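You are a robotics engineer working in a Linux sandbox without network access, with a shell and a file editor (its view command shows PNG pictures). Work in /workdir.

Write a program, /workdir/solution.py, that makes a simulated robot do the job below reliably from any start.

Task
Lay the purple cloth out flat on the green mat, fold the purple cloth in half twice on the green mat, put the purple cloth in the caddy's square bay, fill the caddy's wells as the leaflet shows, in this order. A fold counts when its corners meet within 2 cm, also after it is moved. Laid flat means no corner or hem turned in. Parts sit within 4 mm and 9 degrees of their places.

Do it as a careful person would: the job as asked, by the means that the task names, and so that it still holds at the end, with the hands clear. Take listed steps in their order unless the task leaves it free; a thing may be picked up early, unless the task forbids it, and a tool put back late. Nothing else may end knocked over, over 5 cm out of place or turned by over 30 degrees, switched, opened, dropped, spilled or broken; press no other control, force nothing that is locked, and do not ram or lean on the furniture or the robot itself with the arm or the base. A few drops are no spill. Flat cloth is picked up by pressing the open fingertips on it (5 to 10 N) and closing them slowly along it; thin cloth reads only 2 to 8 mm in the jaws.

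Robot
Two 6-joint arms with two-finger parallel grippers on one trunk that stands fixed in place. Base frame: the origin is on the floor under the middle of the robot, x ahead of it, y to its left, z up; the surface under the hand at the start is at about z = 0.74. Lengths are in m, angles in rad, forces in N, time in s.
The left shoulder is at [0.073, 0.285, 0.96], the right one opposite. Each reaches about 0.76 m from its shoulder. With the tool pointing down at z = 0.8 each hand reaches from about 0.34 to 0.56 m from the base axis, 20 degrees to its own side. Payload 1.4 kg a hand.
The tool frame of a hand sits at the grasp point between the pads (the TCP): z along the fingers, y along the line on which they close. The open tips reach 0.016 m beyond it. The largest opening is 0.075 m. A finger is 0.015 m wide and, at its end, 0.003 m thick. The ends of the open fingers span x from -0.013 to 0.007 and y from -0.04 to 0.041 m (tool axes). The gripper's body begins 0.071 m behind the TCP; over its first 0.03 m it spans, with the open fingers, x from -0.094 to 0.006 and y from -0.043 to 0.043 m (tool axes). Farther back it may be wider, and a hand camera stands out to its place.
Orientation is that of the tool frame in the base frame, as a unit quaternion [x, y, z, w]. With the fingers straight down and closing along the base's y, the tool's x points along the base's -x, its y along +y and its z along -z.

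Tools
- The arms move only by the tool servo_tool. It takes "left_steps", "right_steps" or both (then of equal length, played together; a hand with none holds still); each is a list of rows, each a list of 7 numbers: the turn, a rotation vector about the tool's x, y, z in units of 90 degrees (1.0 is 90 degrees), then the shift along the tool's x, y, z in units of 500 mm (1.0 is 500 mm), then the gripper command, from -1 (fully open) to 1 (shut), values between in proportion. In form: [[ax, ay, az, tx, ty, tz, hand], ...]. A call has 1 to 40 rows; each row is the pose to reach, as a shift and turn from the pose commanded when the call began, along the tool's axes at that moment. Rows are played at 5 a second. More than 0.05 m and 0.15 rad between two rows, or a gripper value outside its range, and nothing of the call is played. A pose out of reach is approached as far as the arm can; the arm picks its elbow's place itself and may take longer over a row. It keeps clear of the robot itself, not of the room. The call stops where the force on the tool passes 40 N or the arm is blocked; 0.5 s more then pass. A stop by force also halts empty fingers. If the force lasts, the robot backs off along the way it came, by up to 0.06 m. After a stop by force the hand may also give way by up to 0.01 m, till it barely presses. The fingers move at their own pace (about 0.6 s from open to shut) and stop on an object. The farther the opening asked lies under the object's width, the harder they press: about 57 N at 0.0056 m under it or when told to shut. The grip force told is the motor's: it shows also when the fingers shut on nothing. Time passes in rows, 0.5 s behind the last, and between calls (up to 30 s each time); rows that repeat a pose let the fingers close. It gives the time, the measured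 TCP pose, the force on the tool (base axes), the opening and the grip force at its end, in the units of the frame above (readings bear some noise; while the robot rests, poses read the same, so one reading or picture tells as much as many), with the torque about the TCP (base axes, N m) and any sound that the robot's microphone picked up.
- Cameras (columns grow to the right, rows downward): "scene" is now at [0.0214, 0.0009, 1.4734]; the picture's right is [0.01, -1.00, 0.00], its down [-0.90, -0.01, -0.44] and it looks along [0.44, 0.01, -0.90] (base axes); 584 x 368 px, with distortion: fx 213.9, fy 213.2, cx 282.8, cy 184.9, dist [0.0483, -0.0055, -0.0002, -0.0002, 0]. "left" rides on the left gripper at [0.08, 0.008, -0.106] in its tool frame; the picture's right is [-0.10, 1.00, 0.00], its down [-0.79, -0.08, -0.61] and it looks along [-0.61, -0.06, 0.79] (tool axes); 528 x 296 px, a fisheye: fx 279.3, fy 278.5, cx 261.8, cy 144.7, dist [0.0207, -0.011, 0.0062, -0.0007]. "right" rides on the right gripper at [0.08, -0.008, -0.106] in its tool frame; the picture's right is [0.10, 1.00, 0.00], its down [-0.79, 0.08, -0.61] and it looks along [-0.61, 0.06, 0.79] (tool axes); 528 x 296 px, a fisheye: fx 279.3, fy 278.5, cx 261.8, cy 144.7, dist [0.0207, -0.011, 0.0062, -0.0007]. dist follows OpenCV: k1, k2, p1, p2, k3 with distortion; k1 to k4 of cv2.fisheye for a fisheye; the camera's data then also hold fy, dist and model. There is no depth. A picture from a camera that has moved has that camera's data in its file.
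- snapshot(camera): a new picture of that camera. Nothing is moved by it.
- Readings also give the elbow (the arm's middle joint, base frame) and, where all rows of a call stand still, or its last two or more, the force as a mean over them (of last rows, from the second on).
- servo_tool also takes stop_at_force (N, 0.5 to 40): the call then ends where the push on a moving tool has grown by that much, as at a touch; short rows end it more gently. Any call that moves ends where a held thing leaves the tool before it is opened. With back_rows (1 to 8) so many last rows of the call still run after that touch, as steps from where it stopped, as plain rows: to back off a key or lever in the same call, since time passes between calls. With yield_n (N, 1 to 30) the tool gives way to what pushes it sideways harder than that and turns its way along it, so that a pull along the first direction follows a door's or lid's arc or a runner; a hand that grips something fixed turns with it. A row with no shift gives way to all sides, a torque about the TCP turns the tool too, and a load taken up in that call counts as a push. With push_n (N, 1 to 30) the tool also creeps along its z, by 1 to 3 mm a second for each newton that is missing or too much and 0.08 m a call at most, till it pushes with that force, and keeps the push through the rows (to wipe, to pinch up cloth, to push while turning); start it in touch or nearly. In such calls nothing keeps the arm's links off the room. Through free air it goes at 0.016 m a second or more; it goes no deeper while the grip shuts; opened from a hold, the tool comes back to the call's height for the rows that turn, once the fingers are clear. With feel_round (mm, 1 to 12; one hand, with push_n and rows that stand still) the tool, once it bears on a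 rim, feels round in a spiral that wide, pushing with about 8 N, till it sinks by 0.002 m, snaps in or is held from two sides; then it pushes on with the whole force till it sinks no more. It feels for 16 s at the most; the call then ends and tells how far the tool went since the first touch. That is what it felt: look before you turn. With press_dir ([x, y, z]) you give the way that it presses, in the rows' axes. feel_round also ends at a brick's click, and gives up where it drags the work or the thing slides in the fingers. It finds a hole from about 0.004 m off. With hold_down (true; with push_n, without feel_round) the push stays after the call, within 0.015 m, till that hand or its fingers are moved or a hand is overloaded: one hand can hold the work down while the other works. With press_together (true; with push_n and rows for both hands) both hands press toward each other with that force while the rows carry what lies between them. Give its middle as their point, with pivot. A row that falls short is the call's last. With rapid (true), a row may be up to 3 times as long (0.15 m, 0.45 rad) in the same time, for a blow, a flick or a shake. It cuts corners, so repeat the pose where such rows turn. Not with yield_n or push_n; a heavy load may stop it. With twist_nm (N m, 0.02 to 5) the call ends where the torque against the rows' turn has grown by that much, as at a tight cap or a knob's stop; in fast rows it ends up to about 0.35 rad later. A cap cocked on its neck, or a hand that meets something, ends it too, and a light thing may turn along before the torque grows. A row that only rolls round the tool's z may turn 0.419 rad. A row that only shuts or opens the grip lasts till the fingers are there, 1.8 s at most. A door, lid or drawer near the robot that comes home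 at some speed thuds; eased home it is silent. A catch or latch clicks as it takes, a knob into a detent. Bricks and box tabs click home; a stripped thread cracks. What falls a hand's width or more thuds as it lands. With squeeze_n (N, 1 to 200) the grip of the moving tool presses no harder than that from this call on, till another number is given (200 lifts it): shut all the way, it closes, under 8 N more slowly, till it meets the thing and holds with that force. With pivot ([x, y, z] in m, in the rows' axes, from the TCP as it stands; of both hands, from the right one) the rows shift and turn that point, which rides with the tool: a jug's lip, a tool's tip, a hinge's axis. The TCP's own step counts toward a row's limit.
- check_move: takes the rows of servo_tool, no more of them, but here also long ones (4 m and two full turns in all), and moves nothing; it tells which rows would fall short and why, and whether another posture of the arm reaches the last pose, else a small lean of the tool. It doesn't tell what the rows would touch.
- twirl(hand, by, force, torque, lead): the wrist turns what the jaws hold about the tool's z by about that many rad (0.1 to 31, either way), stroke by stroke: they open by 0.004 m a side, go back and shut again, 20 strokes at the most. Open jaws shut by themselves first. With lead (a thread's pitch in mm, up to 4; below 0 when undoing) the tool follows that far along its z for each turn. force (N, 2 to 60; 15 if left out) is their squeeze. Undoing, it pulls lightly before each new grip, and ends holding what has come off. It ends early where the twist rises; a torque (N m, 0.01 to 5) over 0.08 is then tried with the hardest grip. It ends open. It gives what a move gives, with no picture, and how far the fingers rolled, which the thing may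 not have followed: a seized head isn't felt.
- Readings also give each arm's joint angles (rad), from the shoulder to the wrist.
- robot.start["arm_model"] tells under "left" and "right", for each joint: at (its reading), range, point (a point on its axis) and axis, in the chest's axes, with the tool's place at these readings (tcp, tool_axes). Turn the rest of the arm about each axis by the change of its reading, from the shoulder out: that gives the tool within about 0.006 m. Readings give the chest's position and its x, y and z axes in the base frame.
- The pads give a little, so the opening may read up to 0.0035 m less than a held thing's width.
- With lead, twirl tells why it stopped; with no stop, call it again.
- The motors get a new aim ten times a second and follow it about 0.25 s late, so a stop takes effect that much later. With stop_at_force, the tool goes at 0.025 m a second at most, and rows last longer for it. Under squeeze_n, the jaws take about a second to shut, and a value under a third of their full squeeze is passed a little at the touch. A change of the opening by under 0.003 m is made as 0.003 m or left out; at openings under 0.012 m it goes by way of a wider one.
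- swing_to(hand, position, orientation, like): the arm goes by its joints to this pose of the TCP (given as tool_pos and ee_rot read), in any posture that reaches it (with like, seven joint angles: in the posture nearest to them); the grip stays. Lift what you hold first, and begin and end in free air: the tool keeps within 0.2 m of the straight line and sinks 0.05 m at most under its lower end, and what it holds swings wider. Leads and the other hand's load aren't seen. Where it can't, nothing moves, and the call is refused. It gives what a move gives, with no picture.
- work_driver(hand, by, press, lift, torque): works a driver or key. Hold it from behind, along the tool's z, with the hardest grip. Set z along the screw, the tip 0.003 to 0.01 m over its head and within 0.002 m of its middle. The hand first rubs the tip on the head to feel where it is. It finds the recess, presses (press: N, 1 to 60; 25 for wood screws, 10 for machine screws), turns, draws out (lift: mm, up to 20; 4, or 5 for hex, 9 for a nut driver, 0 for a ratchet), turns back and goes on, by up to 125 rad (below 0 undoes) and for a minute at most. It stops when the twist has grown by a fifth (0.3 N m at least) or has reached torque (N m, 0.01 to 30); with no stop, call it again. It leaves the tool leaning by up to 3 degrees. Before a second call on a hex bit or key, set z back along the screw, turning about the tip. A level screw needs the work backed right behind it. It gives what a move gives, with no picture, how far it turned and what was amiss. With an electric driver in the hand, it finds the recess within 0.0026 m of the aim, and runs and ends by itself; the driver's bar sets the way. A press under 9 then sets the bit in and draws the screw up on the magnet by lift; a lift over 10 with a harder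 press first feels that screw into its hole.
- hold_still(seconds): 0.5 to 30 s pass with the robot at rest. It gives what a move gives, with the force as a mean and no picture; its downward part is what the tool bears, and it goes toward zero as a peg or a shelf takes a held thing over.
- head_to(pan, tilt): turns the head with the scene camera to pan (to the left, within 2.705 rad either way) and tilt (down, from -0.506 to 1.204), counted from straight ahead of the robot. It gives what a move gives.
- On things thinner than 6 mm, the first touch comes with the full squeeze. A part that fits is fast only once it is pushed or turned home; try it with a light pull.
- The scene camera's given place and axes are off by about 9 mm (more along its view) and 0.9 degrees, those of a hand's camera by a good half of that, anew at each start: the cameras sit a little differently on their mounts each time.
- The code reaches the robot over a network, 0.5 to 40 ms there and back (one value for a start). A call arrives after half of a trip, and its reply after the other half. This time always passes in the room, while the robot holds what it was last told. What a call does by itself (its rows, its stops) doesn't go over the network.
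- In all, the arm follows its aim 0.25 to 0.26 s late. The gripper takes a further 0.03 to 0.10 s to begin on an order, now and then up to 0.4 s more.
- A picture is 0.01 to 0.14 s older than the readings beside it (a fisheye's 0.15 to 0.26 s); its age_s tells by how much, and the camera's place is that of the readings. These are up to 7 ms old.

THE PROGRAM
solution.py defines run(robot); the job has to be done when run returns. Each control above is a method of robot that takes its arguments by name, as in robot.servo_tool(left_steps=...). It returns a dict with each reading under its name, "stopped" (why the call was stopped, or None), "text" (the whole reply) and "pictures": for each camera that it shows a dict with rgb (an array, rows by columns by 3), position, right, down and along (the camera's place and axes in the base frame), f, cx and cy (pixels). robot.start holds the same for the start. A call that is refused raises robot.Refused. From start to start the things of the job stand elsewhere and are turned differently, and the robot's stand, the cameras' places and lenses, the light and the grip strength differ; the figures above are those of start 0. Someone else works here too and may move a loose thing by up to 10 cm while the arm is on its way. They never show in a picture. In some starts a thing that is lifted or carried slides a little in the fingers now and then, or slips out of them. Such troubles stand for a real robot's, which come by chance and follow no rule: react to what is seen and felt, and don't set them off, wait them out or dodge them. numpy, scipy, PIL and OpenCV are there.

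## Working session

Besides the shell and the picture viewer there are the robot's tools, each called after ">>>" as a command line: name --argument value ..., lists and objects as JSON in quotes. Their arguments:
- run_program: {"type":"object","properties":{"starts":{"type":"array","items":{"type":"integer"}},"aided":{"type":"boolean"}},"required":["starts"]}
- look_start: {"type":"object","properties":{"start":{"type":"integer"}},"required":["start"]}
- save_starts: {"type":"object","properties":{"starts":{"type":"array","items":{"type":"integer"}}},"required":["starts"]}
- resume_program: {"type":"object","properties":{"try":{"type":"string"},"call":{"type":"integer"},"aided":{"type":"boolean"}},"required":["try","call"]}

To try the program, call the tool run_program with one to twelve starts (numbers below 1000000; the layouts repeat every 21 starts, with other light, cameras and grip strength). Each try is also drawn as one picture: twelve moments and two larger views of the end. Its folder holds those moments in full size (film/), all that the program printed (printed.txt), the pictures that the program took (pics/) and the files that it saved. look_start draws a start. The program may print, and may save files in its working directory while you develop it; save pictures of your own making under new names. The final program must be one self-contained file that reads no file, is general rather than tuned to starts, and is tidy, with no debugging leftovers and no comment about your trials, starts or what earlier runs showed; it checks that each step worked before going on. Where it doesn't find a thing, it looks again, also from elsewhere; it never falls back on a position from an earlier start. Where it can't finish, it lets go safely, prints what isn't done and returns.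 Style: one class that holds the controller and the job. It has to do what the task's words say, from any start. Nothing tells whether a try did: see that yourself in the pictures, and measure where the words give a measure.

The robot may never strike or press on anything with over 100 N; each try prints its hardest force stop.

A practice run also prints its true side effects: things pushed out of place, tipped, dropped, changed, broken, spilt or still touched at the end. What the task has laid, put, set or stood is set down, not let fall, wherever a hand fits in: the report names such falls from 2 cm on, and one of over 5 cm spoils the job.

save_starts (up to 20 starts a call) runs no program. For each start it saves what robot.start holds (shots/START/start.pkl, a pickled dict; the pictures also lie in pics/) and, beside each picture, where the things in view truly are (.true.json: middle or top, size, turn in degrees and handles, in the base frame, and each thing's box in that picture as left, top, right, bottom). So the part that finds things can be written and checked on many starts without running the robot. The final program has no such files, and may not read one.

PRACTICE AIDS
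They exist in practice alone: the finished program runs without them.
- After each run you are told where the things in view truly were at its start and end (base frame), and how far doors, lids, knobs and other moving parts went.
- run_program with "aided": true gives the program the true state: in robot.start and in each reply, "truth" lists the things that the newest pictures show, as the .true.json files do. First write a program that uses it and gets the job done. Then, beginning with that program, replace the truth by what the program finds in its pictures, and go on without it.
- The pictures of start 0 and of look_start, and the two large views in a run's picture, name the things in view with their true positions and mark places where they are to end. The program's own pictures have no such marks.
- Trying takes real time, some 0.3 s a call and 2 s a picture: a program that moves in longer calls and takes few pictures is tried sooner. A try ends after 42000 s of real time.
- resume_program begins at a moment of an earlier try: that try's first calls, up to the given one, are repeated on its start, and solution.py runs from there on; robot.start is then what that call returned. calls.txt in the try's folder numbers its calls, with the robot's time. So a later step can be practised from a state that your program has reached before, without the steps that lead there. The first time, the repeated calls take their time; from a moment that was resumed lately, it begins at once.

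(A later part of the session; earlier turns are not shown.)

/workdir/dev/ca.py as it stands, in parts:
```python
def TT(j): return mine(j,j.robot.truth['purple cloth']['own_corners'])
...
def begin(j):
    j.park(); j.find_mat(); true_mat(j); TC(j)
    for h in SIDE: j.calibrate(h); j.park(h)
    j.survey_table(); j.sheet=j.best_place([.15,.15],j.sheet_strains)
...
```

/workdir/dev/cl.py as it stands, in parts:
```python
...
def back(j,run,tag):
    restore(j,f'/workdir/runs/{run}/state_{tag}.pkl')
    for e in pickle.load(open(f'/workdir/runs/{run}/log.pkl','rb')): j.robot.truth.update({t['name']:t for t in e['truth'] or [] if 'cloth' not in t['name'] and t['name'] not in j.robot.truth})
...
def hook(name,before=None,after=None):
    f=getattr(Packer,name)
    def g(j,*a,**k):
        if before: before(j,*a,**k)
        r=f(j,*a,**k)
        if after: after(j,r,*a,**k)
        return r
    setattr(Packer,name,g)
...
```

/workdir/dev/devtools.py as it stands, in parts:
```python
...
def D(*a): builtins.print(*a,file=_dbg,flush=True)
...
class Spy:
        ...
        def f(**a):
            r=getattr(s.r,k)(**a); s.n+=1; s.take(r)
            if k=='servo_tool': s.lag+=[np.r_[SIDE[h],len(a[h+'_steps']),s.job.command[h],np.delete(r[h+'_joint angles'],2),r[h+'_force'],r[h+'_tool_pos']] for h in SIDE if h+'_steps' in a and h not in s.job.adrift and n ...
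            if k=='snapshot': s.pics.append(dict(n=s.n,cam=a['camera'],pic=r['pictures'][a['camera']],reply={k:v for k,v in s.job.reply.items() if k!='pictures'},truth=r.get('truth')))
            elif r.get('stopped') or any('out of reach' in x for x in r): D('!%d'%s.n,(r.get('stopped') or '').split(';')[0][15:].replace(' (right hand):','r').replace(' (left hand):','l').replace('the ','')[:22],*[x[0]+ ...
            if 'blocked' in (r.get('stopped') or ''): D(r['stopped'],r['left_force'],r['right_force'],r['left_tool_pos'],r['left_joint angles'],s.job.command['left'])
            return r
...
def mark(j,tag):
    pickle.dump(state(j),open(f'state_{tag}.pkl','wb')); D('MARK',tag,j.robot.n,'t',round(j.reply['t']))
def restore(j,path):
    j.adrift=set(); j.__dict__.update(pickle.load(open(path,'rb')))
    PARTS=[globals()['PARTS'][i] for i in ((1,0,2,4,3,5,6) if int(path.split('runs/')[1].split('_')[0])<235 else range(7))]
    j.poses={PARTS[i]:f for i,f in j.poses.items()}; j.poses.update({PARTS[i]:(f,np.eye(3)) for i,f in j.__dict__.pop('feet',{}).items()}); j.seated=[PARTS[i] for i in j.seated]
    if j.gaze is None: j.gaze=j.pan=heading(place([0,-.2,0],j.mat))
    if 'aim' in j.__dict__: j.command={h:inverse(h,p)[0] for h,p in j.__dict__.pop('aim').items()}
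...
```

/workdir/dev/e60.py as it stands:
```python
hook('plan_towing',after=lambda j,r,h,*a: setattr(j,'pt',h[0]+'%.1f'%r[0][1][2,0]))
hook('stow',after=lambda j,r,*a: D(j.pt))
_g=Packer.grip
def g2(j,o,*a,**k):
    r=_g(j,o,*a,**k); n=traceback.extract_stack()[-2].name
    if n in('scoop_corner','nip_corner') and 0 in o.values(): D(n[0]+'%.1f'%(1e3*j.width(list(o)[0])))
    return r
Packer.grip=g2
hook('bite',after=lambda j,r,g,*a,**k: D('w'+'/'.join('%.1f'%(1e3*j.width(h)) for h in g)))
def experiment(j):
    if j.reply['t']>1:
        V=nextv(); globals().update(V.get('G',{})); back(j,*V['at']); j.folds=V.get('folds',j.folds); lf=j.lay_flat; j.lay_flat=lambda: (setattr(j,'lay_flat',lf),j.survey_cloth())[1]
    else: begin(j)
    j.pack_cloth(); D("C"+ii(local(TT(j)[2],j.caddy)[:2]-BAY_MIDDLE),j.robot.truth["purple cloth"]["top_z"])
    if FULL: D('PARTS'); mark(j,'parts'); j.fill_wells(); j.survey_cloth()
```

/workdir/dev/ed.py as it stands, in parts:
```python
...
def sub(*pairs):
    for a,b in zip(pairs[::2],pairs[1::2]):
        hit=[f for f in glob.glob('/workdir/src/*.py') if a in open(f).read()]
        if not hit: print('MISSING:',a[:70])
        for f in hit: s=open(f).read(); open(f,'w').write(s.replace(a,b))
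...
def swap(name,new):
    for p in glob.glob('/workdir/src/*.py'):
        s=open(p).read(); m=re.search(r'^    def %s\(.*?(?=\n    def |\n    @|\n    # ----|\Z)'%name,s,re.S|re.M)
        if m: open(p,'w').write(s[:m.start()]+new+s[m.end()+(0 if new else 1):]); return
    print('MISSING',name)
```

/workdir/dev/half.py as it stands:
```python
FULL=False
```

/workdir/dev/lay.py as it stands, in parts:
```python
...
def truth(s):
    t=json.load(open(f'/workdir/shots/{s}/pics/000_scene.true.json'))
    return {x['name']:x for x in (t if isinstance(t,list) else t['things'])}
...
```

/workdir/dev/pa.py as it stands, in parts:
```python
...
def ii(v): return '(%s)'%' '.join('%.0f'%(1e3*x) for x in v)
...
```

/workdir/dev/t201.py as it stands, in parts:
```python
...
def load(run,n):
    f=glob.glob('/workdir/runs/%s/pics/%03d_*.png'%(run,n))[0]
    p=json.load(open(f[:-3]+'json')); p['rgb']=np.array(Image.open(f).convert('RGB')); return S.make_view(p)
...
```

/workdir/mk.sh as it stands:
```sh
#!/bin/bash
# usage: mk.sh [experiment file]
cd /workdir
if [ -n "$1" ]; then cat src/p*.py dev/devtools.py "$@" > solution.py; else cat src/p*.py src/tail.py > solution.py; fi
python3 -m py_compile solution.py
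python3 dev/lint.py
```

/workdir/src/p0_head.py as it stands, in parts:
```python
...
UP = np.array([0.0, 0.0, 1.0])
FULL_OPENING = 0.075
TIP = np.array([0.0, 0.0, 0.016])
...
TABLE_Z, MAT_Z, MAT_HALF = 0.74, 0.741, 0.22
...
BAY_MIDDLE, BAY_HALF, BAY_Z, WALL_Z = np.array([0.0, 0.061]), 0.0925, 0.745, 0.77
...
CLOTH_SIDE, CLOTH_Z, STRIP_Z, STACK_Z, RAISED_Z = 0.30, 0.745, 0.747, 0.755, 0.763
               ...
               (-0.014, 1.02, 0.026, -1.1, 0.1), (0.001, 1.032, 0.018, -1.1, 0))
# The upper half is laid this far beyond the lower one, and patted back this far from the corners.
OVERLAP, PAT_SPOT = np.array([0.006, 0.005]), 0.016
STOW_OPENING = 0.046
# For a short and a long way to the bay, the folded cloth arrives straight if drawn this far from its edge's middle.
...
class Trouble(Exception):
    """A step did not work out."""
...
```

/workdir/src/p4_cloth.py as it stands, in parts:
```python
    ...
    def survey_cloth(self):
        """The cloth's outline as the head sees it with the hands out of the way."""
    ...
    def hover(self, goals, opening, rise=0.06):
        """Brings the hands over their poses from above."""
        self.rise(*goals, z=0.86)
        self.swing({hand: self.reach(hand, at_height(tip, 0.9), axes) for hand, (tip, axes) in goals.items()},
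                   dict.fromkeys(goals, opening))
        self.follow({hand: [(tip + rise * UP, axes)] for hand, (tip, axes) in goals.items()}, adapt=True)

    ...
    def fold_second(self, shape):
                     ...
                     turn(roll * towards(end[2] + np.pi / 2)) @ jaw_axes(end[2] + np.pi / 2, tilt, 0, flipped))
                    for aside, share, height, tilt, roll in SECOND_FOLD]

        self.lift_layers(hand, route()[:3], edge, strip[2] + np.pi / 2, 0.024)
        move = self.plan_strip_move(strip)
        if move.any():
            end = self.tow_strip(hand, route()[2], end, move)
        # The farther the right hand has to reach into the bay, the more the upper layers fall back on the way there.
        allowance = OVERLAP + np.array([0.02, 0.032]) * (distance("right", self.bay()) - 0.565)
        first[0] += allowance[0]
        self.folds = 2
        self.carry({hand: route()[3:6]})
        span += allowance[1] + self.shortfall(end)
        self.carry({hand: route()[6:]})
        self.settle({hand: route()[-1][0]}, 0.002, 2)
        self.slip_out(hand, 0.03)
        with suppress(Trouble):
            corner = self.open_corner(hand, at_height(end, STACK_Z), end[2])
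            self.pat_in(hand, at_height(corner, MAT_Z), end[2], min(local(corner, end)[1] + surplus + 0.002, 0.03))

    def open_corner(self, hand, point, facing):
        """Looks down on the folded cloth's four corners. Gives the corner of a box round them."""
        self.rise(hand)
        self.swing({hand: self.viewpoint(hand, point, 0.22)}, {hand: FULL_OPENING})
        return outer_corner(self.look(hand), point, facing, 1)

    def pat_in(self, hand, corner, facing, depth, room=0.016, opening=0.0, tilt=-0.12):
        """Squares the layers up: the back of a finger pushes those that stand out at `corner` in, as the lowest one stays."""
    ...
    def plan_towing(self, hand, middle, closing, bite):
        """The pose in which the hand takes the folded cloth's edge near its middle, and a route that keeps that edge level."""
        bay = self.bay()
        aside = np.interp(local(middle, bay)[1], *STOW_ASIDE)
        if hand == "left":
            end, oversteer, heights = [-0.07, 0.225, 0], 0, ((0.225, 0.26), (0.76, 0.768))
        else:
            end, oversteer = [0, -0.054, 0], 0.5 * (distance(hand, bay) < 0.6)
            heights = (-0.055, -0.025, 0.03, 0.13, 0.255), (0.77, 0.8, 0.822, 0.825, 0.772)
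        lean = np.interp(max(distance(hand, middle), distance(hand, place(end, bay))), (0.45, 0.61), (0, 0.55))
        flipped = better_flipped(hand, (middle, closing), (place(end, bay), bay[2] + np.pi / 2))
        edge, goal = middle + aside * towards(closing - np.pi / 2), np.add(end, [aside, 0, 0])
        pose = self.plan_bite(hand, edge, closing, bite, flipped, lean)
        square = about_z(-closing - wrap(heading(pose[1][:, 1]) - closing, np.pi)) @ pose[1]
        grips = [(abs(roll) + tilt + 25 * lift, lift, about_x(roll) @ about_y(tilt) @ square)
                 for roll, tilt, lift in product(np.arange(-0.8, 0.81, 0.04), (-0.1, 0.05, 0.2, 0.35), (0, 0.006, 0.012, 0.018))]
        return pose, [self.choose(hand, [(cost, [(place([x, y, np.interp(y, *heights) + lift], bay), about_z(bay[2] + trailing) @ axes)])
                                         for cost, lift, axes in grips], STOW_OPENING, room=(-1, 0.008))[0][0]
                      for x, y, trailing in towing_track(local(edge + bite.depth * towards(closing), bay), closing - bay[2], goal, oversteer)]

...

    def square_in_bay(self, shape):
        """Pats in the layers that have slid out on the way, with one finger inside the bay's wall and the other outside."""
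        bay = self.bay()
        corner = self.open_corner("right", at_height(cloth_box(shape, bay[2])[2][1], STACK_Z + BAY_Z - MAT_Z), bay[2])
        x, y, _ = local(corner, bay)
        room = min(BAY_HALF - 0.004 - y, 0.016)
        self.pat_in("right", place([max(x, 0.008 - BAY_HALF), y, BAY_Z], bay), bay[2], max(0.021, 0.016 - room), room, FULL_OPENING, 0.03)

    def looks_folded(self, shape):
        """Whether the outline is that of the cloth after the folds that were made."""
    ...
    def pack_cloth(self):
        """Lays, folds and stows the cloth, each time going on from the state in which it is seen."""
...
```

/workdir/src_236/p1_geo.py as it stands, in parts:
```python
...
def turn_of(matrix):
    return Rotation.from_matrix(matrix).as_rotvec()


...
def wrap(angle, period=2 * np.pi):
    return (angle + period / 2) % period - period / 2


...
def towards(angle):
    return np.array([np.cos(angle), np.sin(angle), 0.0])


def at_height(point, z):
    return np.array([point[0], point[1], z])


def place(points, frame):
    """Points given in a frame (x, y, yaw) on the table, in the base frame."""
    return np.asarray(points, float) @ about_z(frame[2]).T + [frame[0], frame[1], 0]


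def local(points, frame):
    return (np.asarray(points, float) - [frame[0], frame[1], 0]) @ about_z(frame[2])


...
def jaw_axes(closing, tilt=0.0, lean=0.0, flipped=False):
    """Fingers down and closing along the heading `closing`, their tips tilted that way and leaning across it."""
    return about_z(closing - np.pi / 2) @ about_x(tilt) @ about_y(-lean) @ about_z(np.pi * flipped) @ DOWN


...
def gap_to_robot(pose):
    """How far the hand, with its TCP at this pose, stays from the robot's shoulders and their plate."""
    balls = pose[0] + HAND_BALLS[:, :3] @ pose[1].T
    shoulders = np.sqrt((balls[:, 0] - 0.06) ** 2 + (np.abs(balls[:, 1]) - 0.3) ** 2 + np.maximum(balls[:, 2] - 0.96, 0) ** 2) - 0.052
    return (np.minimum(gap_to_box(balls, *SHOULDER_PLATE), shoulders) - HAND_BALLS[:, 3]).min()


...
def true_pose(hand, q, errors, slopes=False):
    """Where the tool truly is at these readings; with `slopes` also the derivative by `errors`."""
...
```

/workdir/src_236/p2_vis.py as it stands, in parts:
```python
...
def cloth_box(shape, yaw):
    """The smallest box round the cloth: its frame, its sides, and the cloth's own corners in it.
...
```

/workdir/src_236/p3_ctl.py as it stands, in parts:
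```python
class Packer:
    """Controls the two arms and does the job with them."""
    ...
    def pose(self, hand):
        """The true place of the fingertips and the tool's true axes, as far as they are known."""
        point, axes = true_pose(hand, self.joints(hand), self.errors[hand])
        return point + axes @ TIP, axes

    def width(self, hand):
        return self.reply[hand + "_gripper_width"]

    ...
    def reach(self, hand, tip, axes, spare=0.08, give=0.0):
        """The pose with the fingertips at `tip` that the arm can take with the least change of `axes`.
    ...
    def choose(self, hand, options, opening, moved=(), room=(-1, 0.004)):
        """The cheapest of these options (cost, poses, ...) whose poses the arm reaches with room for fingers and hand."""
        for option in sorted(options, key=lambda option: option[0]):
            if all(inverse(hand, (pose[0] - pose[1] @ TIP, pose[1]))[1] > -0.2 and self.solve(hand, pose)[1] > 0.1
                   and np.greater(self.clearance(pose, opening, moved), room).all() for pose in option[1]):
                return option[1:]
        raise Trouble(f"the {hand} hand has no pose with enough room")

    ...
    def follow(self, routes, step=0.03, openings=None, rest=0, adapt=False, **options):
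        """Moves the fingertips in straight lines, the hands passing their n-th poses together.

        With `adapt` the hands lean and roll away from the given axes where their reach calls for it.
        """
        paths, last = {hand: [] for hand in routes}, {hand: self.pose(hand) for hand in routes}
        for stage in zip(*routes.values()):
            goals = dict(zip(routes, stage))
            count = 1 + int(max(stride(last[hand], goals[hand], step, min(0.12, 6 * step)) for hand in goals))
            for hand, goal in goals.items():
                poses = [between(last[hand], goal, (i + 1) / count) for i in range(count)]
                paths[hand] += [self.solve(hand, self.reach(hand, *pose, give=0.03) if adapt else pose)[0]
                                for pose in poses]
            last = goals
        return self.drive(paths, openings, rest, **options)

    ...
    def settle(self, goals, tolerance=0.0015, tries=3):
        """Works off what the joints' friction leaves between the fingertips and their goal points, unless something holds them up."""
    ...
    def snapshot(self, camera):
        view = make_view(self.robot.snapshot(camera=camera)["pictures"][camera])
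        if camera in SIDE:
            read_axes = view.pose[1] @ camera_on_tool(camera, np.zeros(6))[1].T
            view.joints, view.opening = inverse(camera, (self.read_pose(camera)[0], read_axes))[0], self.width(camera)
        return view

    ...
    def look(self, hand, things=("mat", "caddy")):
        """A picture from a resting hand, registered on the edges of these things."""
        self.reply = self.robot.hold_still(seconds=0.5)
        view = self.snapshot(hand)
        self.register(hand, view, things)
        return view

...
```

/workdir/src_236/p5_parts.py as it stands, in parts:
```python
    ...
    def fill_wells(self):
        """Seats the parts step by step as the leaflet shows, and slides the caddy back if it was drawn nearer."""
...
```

```bash
cd /workdir && sed -n 140,262p src/p1_geo.py; cat src/p3z_world.py
```

```text
    joints.append((point, axes[:, 1]))
    axes = axes @ about_y(q[3] - np.pi / 2)
    point = point - WRIST_DROP * axes[:, 2]
    joints.append((point, side * axes[:, 0]))
    axes = axes @ about_x(side * (q[4] - np.pi / 2))
    joints.append((point, side * axes[:, 2]))
    axes = axes @ about_z(side * q[5]) @ DOWN
    return point + axes @ WRIST_TO_TCP, axes, joints


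def inverse(hand, pose):
    """Joint angles for a pose, and how far (rad) they stay inside the arm's reach."""
    side, forearm = SIDE[hand], np.linalg.norm(FOREARM)
    wrist = pose[0] - pose[1] @ WRIST_TO_TCP - arm_base(hand)
    swing = heading(wrist)
    m = about_z(-swing) @ pose[1] @ DOWN
    pitch, yaw, roll = np.arctan2(m[0, 2], m[2, 2]), np.arcsin(-m[1, 2]), np.arctan2(m[1, 0], m[1, 1])
    out = np.hypot(wrist[0], wrist[1]) - 0.02 + WRIST_DROP * np.sin(pitch)
    up = wrist[2] + WRIST_DROP * np.cos(pitch)
    span = np.hypot(out, up)
    bend = np.arccos(np.clip((span ** 2 - UPPER_ARM ** 2 - forearm ** 2) / (2 * UPPER_ARM * forearm), -1, 1))
    shoulder = np.arctan2(out, up) - np.arctan2(forearm * np.sin(bend), UPPER_ARM + forearm * np.cos(bend))
    elbow = bend + np.arctan2(FOREARM[2], FOREARM[0])
    q = np.array([-side * swing, shoulder, elbow, pitch + np.pi - shoulder - elbow,
                  side * yaw + np.pi / 2, side * roll])
    return q, min((q - JOINT_RANGE[:, 0]).min(), (JOINT_RANGE[:, 1] - q).min(),
                  10 * (UPPER_ARM + forearm - span), 10 * gap_to_robot(pose))


def true_pose(hand, q, errors, slopes=False):
    """Where the tool truly is at these readings; with `slopes` also the derivative by `errors`."""
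    point, axes, joints = forward(hand, q)
    masses = [(1.2, (joints[1][0] + joints[2][0]) / 2), (1.0, (joints[2][0] + joints[3][0]) / 2),
              (0.4, joints[4][0]), (0.9, point + axes @ [-0.04, 0, -0.11])]
    load = np.zeros(6)
    for j in range(1, 5):
        lever = sum(mass * (middle - joints[j][0]) for mass, middle in masses[j - 1:])
        load[j] = 9.8 * (lever[0] * joints[j][1][1] - lever[1] * joints[j][1][0])
    point, axes, joints = forward(hand, q + errors[:6] + load * np.r_[0, errors[6:10], 0])
    tilt, base = turn(errors[13:16]), arm_base(hand)
    pose = (base + errors[10:13] + tilt @ (point + axes @ errors[16:19] - base),
            tilt @ axes @ turn(errors[19:22]))
    if not slopes:
        return pose
    by_joint = np.array([np.r_[np.cross(axis, point - origin), axis] for origin, axis in joints]).T
    by_tilt = np.array([np.r_[np.cross(axis, point - base), axis] for axis in np.eye(3)]).T
    return pose, np.c_[by_joint, (by_joint * load)[:, 1:5], np.eye(6)[:, :3], by_tilt,
                       np.kron(np.eye(2), axes)]


def camera_on_tool(hand, shift):
    side = SIDE[hand]
    axes = Rotation.from_matrix(np.array([[-0.097 * side, 0.9953, 0.0], [-0.7877, -0.0768 * side, -0.6113],
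                                          [-0.6084, -0.0593 * side, 0.7914]]).T).as_matrix()
    return np.array([0.0794, 0.0083 * side, -0.1055]) + shift[:3], turn(shift[3:]) @ axes


def compose(outer, inner):
    return outer[0] + outer[1] @ inner[0], outer[1] @ inner[1]


def nudged(pose, change):
    return pose[0] + change[:3], turn(change[3:6]) @ pose[1]


def outline(corners, step, closed=True, trim=0.0):
    """Points along a polygon's sides, and the sides' directions there."""
    corners = np.asarray(corners, float)
    points, directions = [], []
    for a, b in zip(corners, np.roll(corners, -1, 0) if closed else corners[1:]):
        length = np.linalg.norm(b - a) - 2 * trim
        count = max(1, int(length / step))
        points.append(a + (trim + (np.arange(count)[:, None] + 0.5) / count * length) * unit(b - a))
        directions.append(np.tile(unit(b - a), (count, 1)))
    return np.concatenate(points), np.concatenate(directions)



@lru_cache(maxsize=64)
def hand_points(opening):
    """Points on the fingers, and on the rest of the hand with its camera, counted from the fingertips."""
    finger = outline(np.r_[FINGER, [[-0.06, 0.015, -0.06]]], 0.005)[0] + [0, opening / 2, 0]
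    body = [outline([[x, -0.048, z], [x, 0.048, z], [back, 0.048, z], [back, -0.048, z]], 0.012)[0]
            for x, back, z in ((0.008, -0.094, -0.069), (-0.025, -0.06, -0.069), (0.01, -0.094, -0.1),
                               (0.01, -0.09, -0.135), (0, -0.085, -0.17), (0, -0.085, -0.21))]
    eye, lens = camera_on_tool("right", np.zeros(6))
    body += [outline([[-0.024, -0.022, z], [0.024, -0.022, z], [0.024, 0.022, z], [-0.024, 0.022, z]], 0.01)[0] @ lens.T + eye
             for z in (0.0, -0.015, -0.03)]
    return np.r_[finger, finger * [1, -1, 1]] - TIP, np.concatenate(body) - TIP


def gap_to_box(points, low, high):
    beyond = np.maximum(low - points, points - high)
    return np.linalg.norm(np.maximum(beyond, 0), axis=-1) + np.minimum(beyond.max(-1), 0)


def gap_to_part(points, part, pose):
    offset = (points - pose[0]) @ pose[1]
    spots = np.stack([np.hypot(offset[..., 0], offset[..., 1]), offset[..., 2]], -1)
    return np.minimum(gap_to_box(spots, [-1, 0], [part.radius, 0.78 * part.height]),
                      gap_to_box(spots, [-1, 0], [part.radius * part.profile[-2][1], part.height]))


def lying_axes(angle):
    """The axes of a part that has fallen over towards this heading."""
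    return about_z(angle) @ about_y(np.pi / 2)


def upright(pose):
    return pose[1][2, 2] > 0.5


def spot_under(part, pose):
    """The spot under a part's middle on which it rests."""
    return pose[0] + part.height / 2 * pose[1][:, 2] * [1, 1, 0] - part.radius * (1 - pose[1][2, 2]) * UP


def arm_points(hand, q):
    """Points along the middle of an arm, from the shoulder to the fingertips and the camera."""
    point, axes, joints = forward(hand, q)
    chain = [joint[0] for joint in joints[1:5]] + [point + axes @ spot for spot in ([-0.044, 0, -0.085], [0.08, 0, -0.11], TIP)]
    return outline(chain, 0.015, closed=False)[0]

    # ---- The things on the table -------------------------------------------------------
    def fit_caddy(self, view, reaches, rings=0):
        """Moves the caddy's frame onto its edges in a picture."""
        frame, given = self.caddy, view.pose

        def pose_for(change):
            return place(local(given[0], frame + change), frame), about_z(-change[2]) @ given[1]

        change, _, count = search_edges(view, pose_for, lambda eye: caddy_edges(frame, eye, self.seated),
                                        np.array([0.008, 0.008, 0.05]), reaches, rings)
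        if count >= 20:
            self.caddy = frame + change
        self.poses.update({part: (self.well(part), np.eye(3)) for part in self.seated})

    def measure_caddy(self):
        """Refines the caddy's frame in a hand picture that also shows the mat."""
        self.rise("right")
        self.swing({"right": self.viewpoint("right", place([0, CADDY_HALF[1], WALL_Z], self.caddy), 0.38, 0, 0.885, 0.4)})
        view = self.look("right", ("mat",))
        self.fit_caddy(view, (9, 5, 2.5), 4)
        self.register("right", view, ("mat", "caddy"))
        self.fit_caddy(view, (2.5,))

    def well(self, part):
        return place(at_height(WELLS[part.well], WELL_Z), self.caddy)

    def survey_table(self):
        """Finds the caddy and the loose parts from the head."""
        self.park()
        for aside in (0.0, -0.5, 0.4):
            view = self.scene(aside)
            guess = caddy_guess(view, self.mat)
            if guess is not None:
                if self.caddy is None or (np.abs(guess - self.caddy) > [0.018, 0.018, 0.1]).any():
                    self.caddy = guess
                    self.fit_caddy(view, (3, 2.5, 2.5), 4)
                    self.measure_caddy()
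                self.find_parts(view)
                return view
        raise Trouble("the caddy is not to be seen")

    def table_spots(self, step):
        """The spots on the table, short of the leaflet, at which a part may be."""
        spots = grid(self.mat, np.arange(-0.274, 0.2, step), np.arange(-0.76, 0.22, step), TABLE_Z).reshape(-1, 3)
        return spots[gap_to_box(local(spots, self.caddy), *LEAFLET_ROOM) > 0.01]

    def resting(self, part, spots):
        """The spots at the height at which the part rests there: on the table, on the caddy or in a well."""
        inside = local(spots, self.caddy)[:, :2]
        wells = np.delete(WELLS, [other.well for other in self.seated], 0)
        wells = wells[wells[:, 2] > part.radius]
        heights = np.select([(cdist(inside, wells[:, :2]) < wells[:, 2] - part.radius + 0.002).any(1),
                             gap_to_box(inside, -CADDY_HALF, CADDY_HALF) > 0, inside[:, 1] > BAY_MIDDLE[1] - BAY_HALF],
                            [WELL_Z, TABLE_Z, STACK_Z], BLOCK_Z)
        return np.c_[spots[:, :2], heights]

    def find_parts(self, view):
        """Gives each loose part the pose in which it fits the picture best, the clearest part first."""
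        table, guesses = self.table_spots(0.004), {}
        for part in self.loose():
            spots, lost = self.resting(part, table), part in self.lost
            spots = spots if lost else spots[spots[:, 2] == TABLE_Z]
            guesses[part] = misfits, _, _ = part_guesses([view], part, spots, np.arange(0, 6.2, 0.35) if lost else ())
            if part in self.poses:
                misfits += np.interp(np.linalg.norm((spots - spot_under(part, self.poses[part]))[:, :2], axis=1),
                                     [0.005, 0.02, 0.12, 0.3], [0, 0.02, 0.04, 0.08])
            for spot in self.lost.get(part, ()):
                misfits += 0.06 * (np.linalg.norm(spots - spot, axis=1) < 0.025)
        for part in self.seated + [None] * len(guesses):
            if part is None:
                part = min(guesses, key=lambda part: guesses[part][0].min())
                misfits, feet, postures = guesses.pop(part)
                posture, spot = np.unravel_index(misfits.argmin(), misfits.shape)
                self.poses[part] = feet[posture][spot], postures[posture]
            for other, (misfits, feet, postures) in guesses.items():
                for row, foot, axes in zip(misfits, feet, postures):
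                    core = foot + np.array([0.15, 0.5, 0.85])[:, None, None] * other.height * axes[:, 2]
                    row[gap_to_part(core, part, self.poses[part]).min(0) < other.radius - 0.006] = 1

    def lose(self, part, *spots):
        """Notes that a part may now lie anywhere; if it was sought so before, also the spots where it is not."""
        self.lost[part] = self.lost[part] + spots if part in self.lost else ()

    def loose(self):
        return [part for part in PARTS if part not in self.seated]

    def clearance(self, pose, opening, moved=()):
        """How far the fingers, and how far the rest of the hand, stay from the things on the table.

        `moved` gives the pose of a part that is between the fingers.
        """
        gaps, moved = [], dict(moved)
        for points, fingers in zip(hand_points(round(opening, 3)), (True, False)):
            points = pose[0] + points @ pose[1].T
            inside = local(points, self.caddy)
            top = [CADDY_HALF[0], BAY_MIDDLE[1] - BAY_HALF, BLOCK_Z] if fingers else [*CADDY_HALF, WALL_Z]
            gap = [gap_to_box(inside, [*-CADDY_HALF, 0], top), points[:, 2] - TABLE_Z + fingers,
                   gap_to_box(inside - np.outer(inside[:, 2] - TABLE_Z, [0.35, 0, 0]), *LEAFLET_ROOM)]
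            gap += [gap_to_part(points, part, pose) for part, pose in {**self.poses, **moved}.items() if not (fingers and part in moved)]
            gaps.append(np.min(gap))
        return gaps
```

View /workdir/runs/238_start765/film.png

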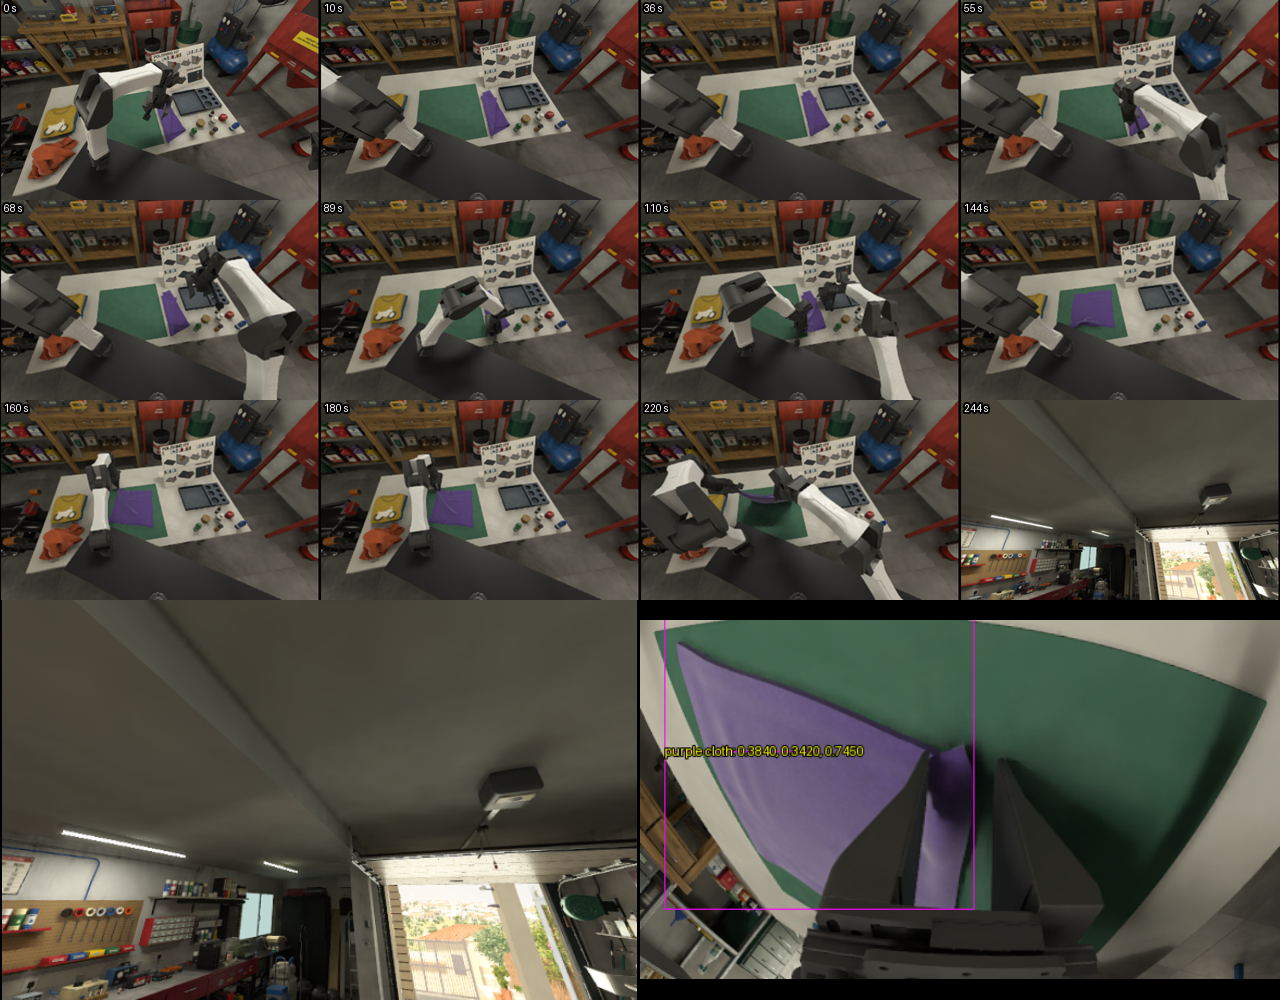

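```bash
cd /workdir && ls runs/238_start765/pics | grep png | tr '\n' ' '; cat dev/t200.py; cat dev/e86.py; cat dev/ed.py
```

```text
000_left.png 000_right.png 000_scene.png 007_scene.png 010_scene.png 012_left.png 015_left.png 017_left.png 020_left.png 022_left.png 025_left.png 030_right.png 032_right.png 035_right.png 037_right.png 039_right.png 042_right.png 046_scene.png 050_right.png 053_scene.png 057_left.png 061_left.png 071_right.png 075_right.png 094_scene.png 114_scene.png 131_scene.png 135_left.png 137_right.png 159_scene.png 160_left.png 161_right.png import sys,glob,cv2,numpy as np
# usage: t200.py RUNDIR names(comma) cols [scale]
d='/workdir/runs/'+sys.argv[1]
ims=[]
for n in sys.argv[2].split(','):
    f=glob.glob(d+'/pics/%03d_*.png'%int(n))[0]
    i=cv2.imread(f)
    if 'scene' in f:
        h=cv2.cvtColor(i,cv2.COLOR_BGR2HSV); m=(h[...,0]>120)&(h[...,0]<150)&(h[...,1]>70)&(h[...,2]>50)
        n_,l,s,c=cv2.connectedComponentsWithStats(m.astype(np.uint8)); k=1+np.argmax(s[1:,4]); x,y=c[k].astype(int)
        x=np.clip(x,88,i.shape[1]-88); y=np.clip(y,50,i.shape[0]-50)
        i=cv2.resize(i[y-49:y+50,x-88:x+88],(528,296),interpolation=cv2.INTER_CUBIC)
    i=np.clip(i*1.35,0,255).astype(np.uint8); cv2.putText(i,f.split('/')[-1][:9],(2,14),0,.5,(0,255,255)); ims.append(i)
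c=int(sys.argv[3]); ims+= [np.zeros_like(ims[0])]*(-len(ims)%c)
o=np.vstack([np.hstack(ims[k:k+c]) for k in range(0,len(ims),c)])
s=float(sys.argv[4]) if len(sys.argv)>4 else 1
cv2.imwrite('/workdir/view/a.png',cv2.resize(o,None,fx=s,fy=s,interpolation=cv2.INTER_AREA))
def _sf(j,r,end):
    import sys; sur=sys._getframe(2).f_locals["surplus"]
    j.e86=end; keep(j,j.last86,'Xk5'); T=1e3*local(TT(j),end)
    D('K c5=%.1f sur=%.1f fix=%.1f tip=%.1f/%.1f'%(1e3*(r/.7+.152),1e3*sur,1e3*r,*(1e3*local(j.pose('left')[0]-MAT_Z*UP,end)[1:])),'B%.0f C%.0f'%(T[1,1],T[2,1]))
hook('shortfall',after=_sf)
_scn=Packer.scene
def scn(j,*a):
    v=_scn(j,*a); Packer.last86=v; return v
Packer.scene=scn
def _so(j,h,o):
    if h=='left' and o==.03 and hasattr(j,'e86'):
        D('K tip=%.1f/%.1f'%(*(1e3*local(j.pose('left')[0]-MAT_Z*UP,j.e86)[1:]),)); del j.e86
hook('slip_out',before=_so)
import glob
def sub(*pairs):
    for a,b in zip(pairs[::2],pairs[1::2]):
        hit=[f for f in glob.glob('/workdir/src/*.py') if a in open(f).read()]
        if not hit: print('MISSING:',a[:70])
        for f in hit: s=open(f).read(); open(f,'w').write(s.replace(a,b))
def cut(a,z,b):
    hit=[f for f in glob.glob('/workdir/src/*.py') if a in open(f).read()]
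    assert len(hit)==1,(a,hit); s=open(hit[0]).read(); i=s.index(a); k=s.index(z,i+1) if z else len(s)
    open(hit[0],'w').write(s[:i]+b+s[k:])
import re
def swap(name,new):
    for p in glob.glob('/workdir/src/*.py'):
        s=open(p).read(); m=re.search(r'^    def %s\(.*?(?=\n    def |\n    @|\n    # ----|\Z)'%name,s,re.S|re.M)
        if m: open(p,'w').write(s[:m.start()]+new+s[m.end()+(0 if new else 1):]); return
    print('MISSING',name)
```

```bash
cd /workdir && python3 dev/t200.py 238_start765 94,114,131,135,137,160 3 0.9; sed -n 60,130p runs/238_start765/calls.txt | cut -c1-150 | awk '{printf "%s | ", $0}'
```

```text
60 109.2 s snapshot | 61 110.3 s servo_tool | 62 113.0 s servo_tool | 63 115.2 s servo_tool | 64 117.0 s servo_tool | 65 119.6 s servo_tool | 66 122.5 s servo_tool | 67 124.9 s servo_tool | 68 126.4 s hold_still | 69 132.8 s servo_tool | 70 133.6 s servo_tool | 71 136.1 s servo_tool | 72 137.8 s servo_tool | 73 144.0 s servo_tool | 74 144.0 s snapshot | 75 146.6 s servo_tool | 76 147.9 s servo_tool | 77 148.8 s servo_tool | 78 150.1 s servo_tool | 79 150.8 s servo_tool | 80 151.8 s servo_tool | 81 152.5 s servo_tool | 82 153.2 s servo_tool | 83 153.9 s servo_tool | 84 154.6 s servo_tool | 85 156.5 s servo_tool | 86 157.2 s servo_tool | 87 159.8 s servo_tool | 88 165.7 s servo_tool | 89 167.4 s servo_tool | 90 170.3 s servo_tool | 91 170.3 s snapshot | 92 173.3 s servo_tool | 93 174.9 s servo_tool | 94 175.8 s servo_tool | 95 176.9 s servo_tool | 96 177.6 s servo_tool | 97 178.5 s servo_tool | 98 179.2 s servo_tool | 99 179.9 s servo_tool | 100 182.0 s servo_tool | 101 182.7 s servo_tool | 102 184.8 s servo_tool | 103 190.7 s servo_tool | 104 192.5 s servo_tool | 105 195.8 s servo_tool | 106 195.8 s snapshot | 107 202.6 s servo_tool | 108 204.0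 s servo_tool | 109 205.0 s hold_still | 110 205.0 s snapshot | 111 206.1 s hold_still | 112 206.1 s snapshot | 113 207.7 s servo_tool | 114 209.0 s servo_tool | 115 209.7 s servo_tool | 116 210.4 s servo_tool | 117 211.1 s servo_tool | 118 212.0 s servo_tool | 119 212.8 s servo_tool | 120 214.9 s servo_tool | 121 215.6 s servo_tool | 122 217.5 s servo_tool | 123 219.6 s servo_tool | 124 221.7 s servo_tool | 125 224.2 s servo_tool | 126 225.7 s hold_still | 127 233.8 s servo_tool | 128 234.5 s servo_tool | 129 241.2 s servo_tool | 130 243.9 s head_to | 
```

View /workdir/view/a.png

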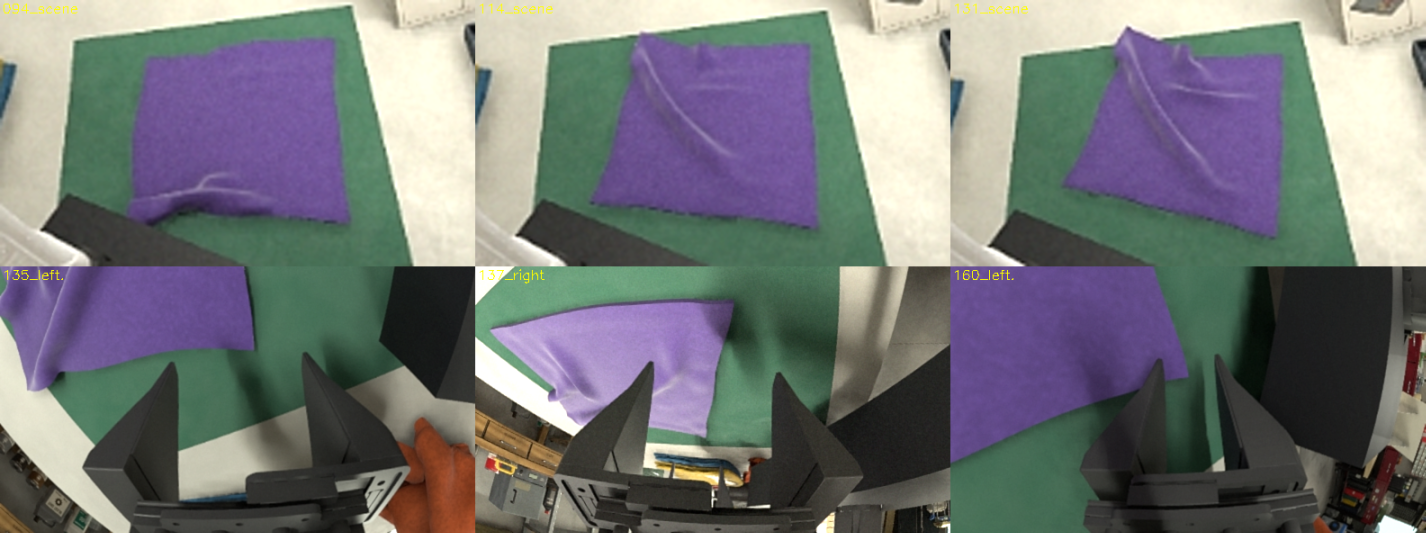

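```bash
cd /workdir && cat dev/devtools.py | head -120; python3 - <<'Q'
import pickle
s=pickle.load(open('/workdir/runs/238_start765/state_end.pkl','rb')) if False else None
Q
```

```text
# ======== development harness ========
import pickle, os, sys, time, traceback
np.set_printoptions(precision=4,suppress=True,linewidth=170)
_dbg=open('dbg.txt','w') if not globals().get('OFFLINE') else sys.stdout
import builtins
def D(*a): builtins.print(*a,file=_dbg,flush=True)
if not globals().get('OFFLINE'): print=lambda t: D(t.replace('Trying again, as ','')[:-1])
class Spy:
    def __init__(s,robot): s.r=robot; s.start=robot.start; s.Refused=robot.Refused; s.n=0; s.pics=[]; s.lag=[]; s.truth={}; s.take(robot.start); s.job=None
    def take(s,r):
        for t in r.get('truth') or []: s.truth[t['name']]=t
    def __getattr__(s,k):
        def f(**a):
            r=getattr(s.r,k)(**a); s.n+=1; s.take(r)
            if k=='servo_tool': s.lag+=[np.r_[SIDE[h],len(a[h+'_steps']),s.job.command[h],np.delete(r[h+'_joint angles'],2),r[h+'_force'],r[h+'_tool_pos']] for h in SIDE if h+'_steps' in a and h not in s.job.adrift and not r['stopped']]
            if k=='snapshot': s.pics.append(dict(n=s.n,cam=a['camera'],pic=r['pictures'][a['camera']],reply={k:v for k,v in s.job.reply.items() if k!='pictures'},truth=r.get('truth')))
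            elif r.get('stopped') or any('out of reach' in x for x in r): D('!%d'%s.n,(r.get('stopped') or '').split(';')[0][15:].replace(' (right hand):','r').replace(' (left hand):','l').replace('the ','')[:22],*[x[0]+':'+r[x].split(': ')[-1].replace('the arm would ','')[:17] for x in r if 'out of reach' in x])
            if 'blocked' in (r.get('stopped') or ''): D(r['stopped'],r['left_force'],r['right_force'],r['left_tool_pos'],r['left_joint angles'],s.job.command['left'])
            return r
        return f
def state(j): return {k:({PARTS.index(p):f for p,f in v.items()} if k=='poses' else [PARTS.index(p) for p in v] if k=='seated' else v) for k,v in j.__dict__.items() if k not in('robot','reply','held','failed_grips','ruled_out','lost','last_view','lay_flat','bite')}
def mark(j,tag):
    pickle.dump(state(j),open(f'state_{tag}.pkl','wb')); D('MARK',tag,j.robot.n,'t',round(j.reply['t']))
def restore(j,path):
    j.adrift=set(); j.__dict__.update(pickle.load(open(path,'rb')))
    PARTS=[globals()['PARTS'][i] for i in ((1,0,2,4,3,5,6) if int(path.split('runs/')[1].split('_')[0])<235 else range(7))]
    j.poses={PARTS[i]:f for i,f in j.poses.items()}; j.poses.update({PARTS[i]:(f,np.eye(3)) for i,f in j.__dict__.pop('feet',{}).items()}); j.seated=[PARTS[i] for i in j.seated]
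    if j.gaze is None: j.gaze=j.pan=heading(place([0,-.2,0],j.mat))
    if 'aim' in j.__dict__: j.command={h:inverse(h,p)[0] for h,p in j.__dict__.pop('aim').items()}
def keep(j,view,tag=''):
    [e for e in j.robot.pics if e['pic']['rgb'] is view.rgb][0].update(pose=view.pose,tag=tag,hidden=view.hidden>0,tool=getattr(view,'tool',None),mat=j.mat,caddy=j.caddy); return view
def true_mat(j):
    T=j.robot.truth; m=np.array(T['green mat']['top']); d=np.array(T["caddy's square bay"]['top'])-m
    if not hasattr(j,'tm'): j.tm=np.r_[m[:2],heading(d)-np.arctan2(-.479,.030)]
    return j.tm
def mine(j,P): return place(local(P,true_mat(j)),j.mat)
def cloth(j,tag=''):
    keep(j,j.scene(),tag); c=j.robot.truth.get('purple cloth')
    if c: D(tag,'corners',np.round(local(c['own_corners'],true_mat(j))*1e3).astype(int).tolist(),'open',c['lies_open'],'top',c['top_z']); return mine(j,c['own_corners'])
def run(robot):
    spy=Spy(robot); j=Packer(spy); spy.job=j
    try: experiment(j)
    except Exception as e: D('EXC',repr(e),[f'{f.name}:{f.lineno}' for f in traceback.extract_tb(e.__traceback__) if f.name not in('g','run')])
    np.save('lag.npy',spy.lag); pickle.dump(spy.pics,open('log.pkl','wb')); mark(j,'end'); robot.head_to(pan=2.5,tilt=-.4)
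    with suppress(Exception): j.rise(*SIDE); j.swing({h:(arm_base(h)+[0,.4*SIDE[h],.25],tool_axes(1.6*SIDE[h],1.3)) for h in SIDE})
    [robot.snapshot(camera=c) for c in('scene','left','right')]
```

```bash
cd /workdir && cat > dev/t210.py <<'Q'
import sys,pickle,glob,time,numpy as np
src=''.join(open(f).read() for f in sorted(glob.glob('/workdir/src/p*.py')))
OFFLINE=True
exec(src+open('/workdir/dev/devtools.py').read())
L=pickle.load(open('runs/238_start765/log.pkl','rb'))
class R: start=L[-1]['reply']; Refused=Exception
j=Packer(R)
restore(j,'runs/238_start765/state_end.pkl')
lag=np.load('runs/238_start765/lag.npy'); row=[r for r in lag if r[0]==1][-1]; print(row)
q=j.command['left']; p,ax=true_pose('left',q,j.errors['left']); tip=p+ax@TIP
print(q,tip,ax,gap_to_robot((p,ax)))
for z in (.76,.78,.8,.82,.85,.88,.9):
    for give in (0.03,0.09):
        t=time.time()
        try: r=j.reach('left',at_height(tip,z),ax,give=give); print(z,give,r[0],turn_of(r[1]@ax.T),round(time.time()-t,2))
        except Trouble as e: print(z,give,e)
Q
python3 dev/t210.py
```

```text
[ 1.      3.     -0.9626  0.7984  2.0226  1.0074  1.627   1.1647 -0.958   0.785   2.021   1.045   1.62    1.162   1.2     1.1     3.8     0.1856  0.4227  0.7632]
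[-0.9626  0.7984  2.0226  1.0074  1.627   1.1647] [0.1803 0.3924 0.7498] [[ 0.5576 -0.7033 -0.4409]
 [-0.7985 -0.3093 -0.5165]
 [ 0.2269  0.64   -0.7341]] -0.011238627664152206
0.76 0.03 [0.2031 0.3807 0.7853] [ 0.    0.34 -0.  ] 0.41
0.76 0.09 [0.2031 0.3807 0.7853] [ 0.    0.34 -0.  ] 0.42
0.78 0.03 the left hand cannot reach [0.2, 0.38, 0.8]
0.78 0.09 [0.2082 0.3781 0.8079] [0. 0. 0.] 0.35
0.8 0.03 [0.2054 0.3795 0.8223] [0.   0.22 0.  ] 0.31
0.8 0.09 [0.2054 0.3795 0.8223] [0.   0.22 0.  ] 0.31
0.82 0.03 [0.2066 0.3789 0.8405] [-0.    0.08 -0.  ] 0.29
0.82 0.09 [0.2066 0.3789 0.8405] [-0.    0.08 -0.  ] 0.29
0.85 0.03 [0.2037 0.3803 0.8643] [0. 0. 0.] 0.23
0.85 0.09 [0.2037 0.3803 0.8643] [0. 0. 0.] 0.23
0.88 0.03 [0.1853 0.3898 0.8822] [ 0.0816 -0.1138 -0.    ] 0.06
0.88 0.09 [0.1853 0.3898 0.8822] [ 0.0816 -0.1138 -0.    ] 0.06
0.9 0.03 [0.1803 0.3924 0.9   ] [ 0.0646 -0.075   0.014 ] 0.01
0.9 0.09 [0.1803 0.3924 0.9   ] [ 0.0646 -0.075   0.014 ] 0.01
```

```bash
cd /workdir && python3 - <<'Q'
import sys; sys.path.insert(0,'dev')
from ed import *
sub('self.reach(hand, *pose, give=0.03)','self.reach(hand, *pose, give=0.07)')
sub('''# The upper half is laid this far beyond the lower one, and patted back this far from the corners.
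OVERLAP, PAT_SPOT = np.array([0.006, 0.005]), 0.016
''','''# The layers are patted in this far from their corners. The upper half is laid aside by as much as that turns it back.
PAT_SPOT, PAT_DRIFT = 0.016, np.array([0.0055, 0])
''','allowance = OVERLAP + ','allowance = PAT_DRIFT + ',
'''            corner = self.open_corner(hand, at_height(end, STACK_Z), end[2])
            self.pat_in(hand, at_height(corner, MAT_Z), end[2], min(local(corner, end)[1] + surplus + 0.002, 0.03))
''','''            self.pat_in(hand, at_height(self.open_corner(hand, at_height(end, STACK_Z), end[2]), MAT_Z), end[2])
''','end, oversteer = [0, -0.054, 0]','end, oversteer = [0, -0.057, 0]','heights = (-0.055, -0.025,','heights = (-0.058, -0.028,')
swap('pat_in','''    def pat_in(self, hand, corner, facing, room=0.014):
        """Squares the layers up: the back of a finger pushes those that stand out at `corner` in, as the lowest one stays."""
        out, options = facing + np.pi / 2, []
        stations = (0.014, 0.03), (room, 0.03), (room, 0), (-0.013, 0), (-0.001, 0.003), (0.001, 0.05)
        for lean, tilt, swivel in product(np.arange(-0.6, 0.9, 0.05), (0.08, 0.2), (0, 0.2, -0.2)):
            axes = jaw_axes(out + swivel, tilt, lean)
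            tip = corner + PAT_SPOT * towards(facing) + (0.002 + 0.005 * abs(axes[2, 0])) * UP + FULL_OPENING / 2 * axes[:, 1]
            options.append((abs(lean) + 3 * tilt + 1.5 * abs(swivel), [(tip + y * towards(out) + z * UP, axes) for y, z in stations]))
        poses = self.choose(hand, options, FULL_OPENING)[0]
        self.hover({hand: poses[0]}, FULL_OPENING, rise=0.03)
        self.look(hand)
        for route in (poses[:2], poses[2:3]):
            self.follow({hand: route}, 0.01)
            self.settle({hand: route[-1][0]}, 0.002, 2)
            if np.linalg.norm(self.pose(hand)[0] - route[-1][0]) > 0.012:
                raise Trouble("the finger was held up beside the cloth")
        self.follow({hand: poses[3:4]}, 0.004, rest=3)
        self.follow({hand: poses[4:]}, 0.01)
''')
swap('square_in_bay','''    def square_in_bay(self, shape):
        """Pats in the layers that have slid out on the way, if one finger has room between them and the bay's wall."""
        bay = self.bay()
        corner = self.open_corner("right", at_height(cloth_box(shape, bay[2])[2][1], STACK_Z + BAY_Z - MAT_Z), bay[2])
        x, y, _ = local(corner, bay)
        room = BAY_HALF - 0.003 - y
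        if room > 0.0095:
            self.pat_in("right", place([max(x, 0.007 - BAY_HALF), y, BAY_Z], bay), bay[2], min(room, 0.014))
''')
Q
cat > dev/e101.py <<'Q'
def lay(j,t,hand=None):
    frame,floor=j.pf; j.snapshot('scene'); T=1e3*(local(TT(j),frame)-[0,0,floor]); tip,ax=j.pose(hand); H=1e3*(local(tip-j.width(hand)/2*ax[:,1],frame)-[0,0,floor])
    j.__dict__.setdefault('trace',[]).append((t,T,H)); pickle.dump(j.trace,open('trace.pkl','wb'))
_pi=Packer.pat_in
def pi(j,h,c,f,*a):
    t='m' if c[2]==MAT_Z else 'b'; j.pf=np.r_[c[:2],f],c[2]; lay(j,t,h); j.pk=[t,0]
    try: _pi(j,h,c,f,*a)
    except Trouble as e: D('NOPAT',e); raise
    finally: j.pk=None; j.reply=j.robot.hold_still(seconds=1.); lay(j,t+'e',h)
Packer.pat_in=pi
def _st(j,r,g,*a):
    if getattr(j,'pk',None):
        j.pk[1]+=1
        if j.pk[1]>1: lay(j,'%s%d'%tuple(j.pk),list(g)[0])
hook('settle',after=_st)
hook('open_corner',after=lambda j,r,h,*a: h=='right' and D('out'+ii(local(r,j.bay())[:2])))
hook('lower_hem',after=lambda j,r,f: D('hem'+ii([*local(at_height(r,0),f)[:2],wrap(r[2]-f[2])])))
def experiment(j):
    begin(j); j.pack_cloth(); j.survey_cloth(); D("C"+ii(local(TT(j)[2],j.caddy)[:2]-BAY_MIDDLE),j.robot.truth["purple cloth"]["top_z"],'GAP%.0f'%(1e3*cdist(TT(j)[:,:2],TT(j)[:,:2]).max()))
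    if FULL: D('PARTS'); mark(j,'parts'); j.fill_wells(); j.survey_cloth()
Q
./mk.sh dev/cl.py dev/pa.py dev/ca.py dev/half.py dev/e60.py dev/e86.py dev/e101.py | grep -v "NO ATTR"
```

```text
(no output)
```

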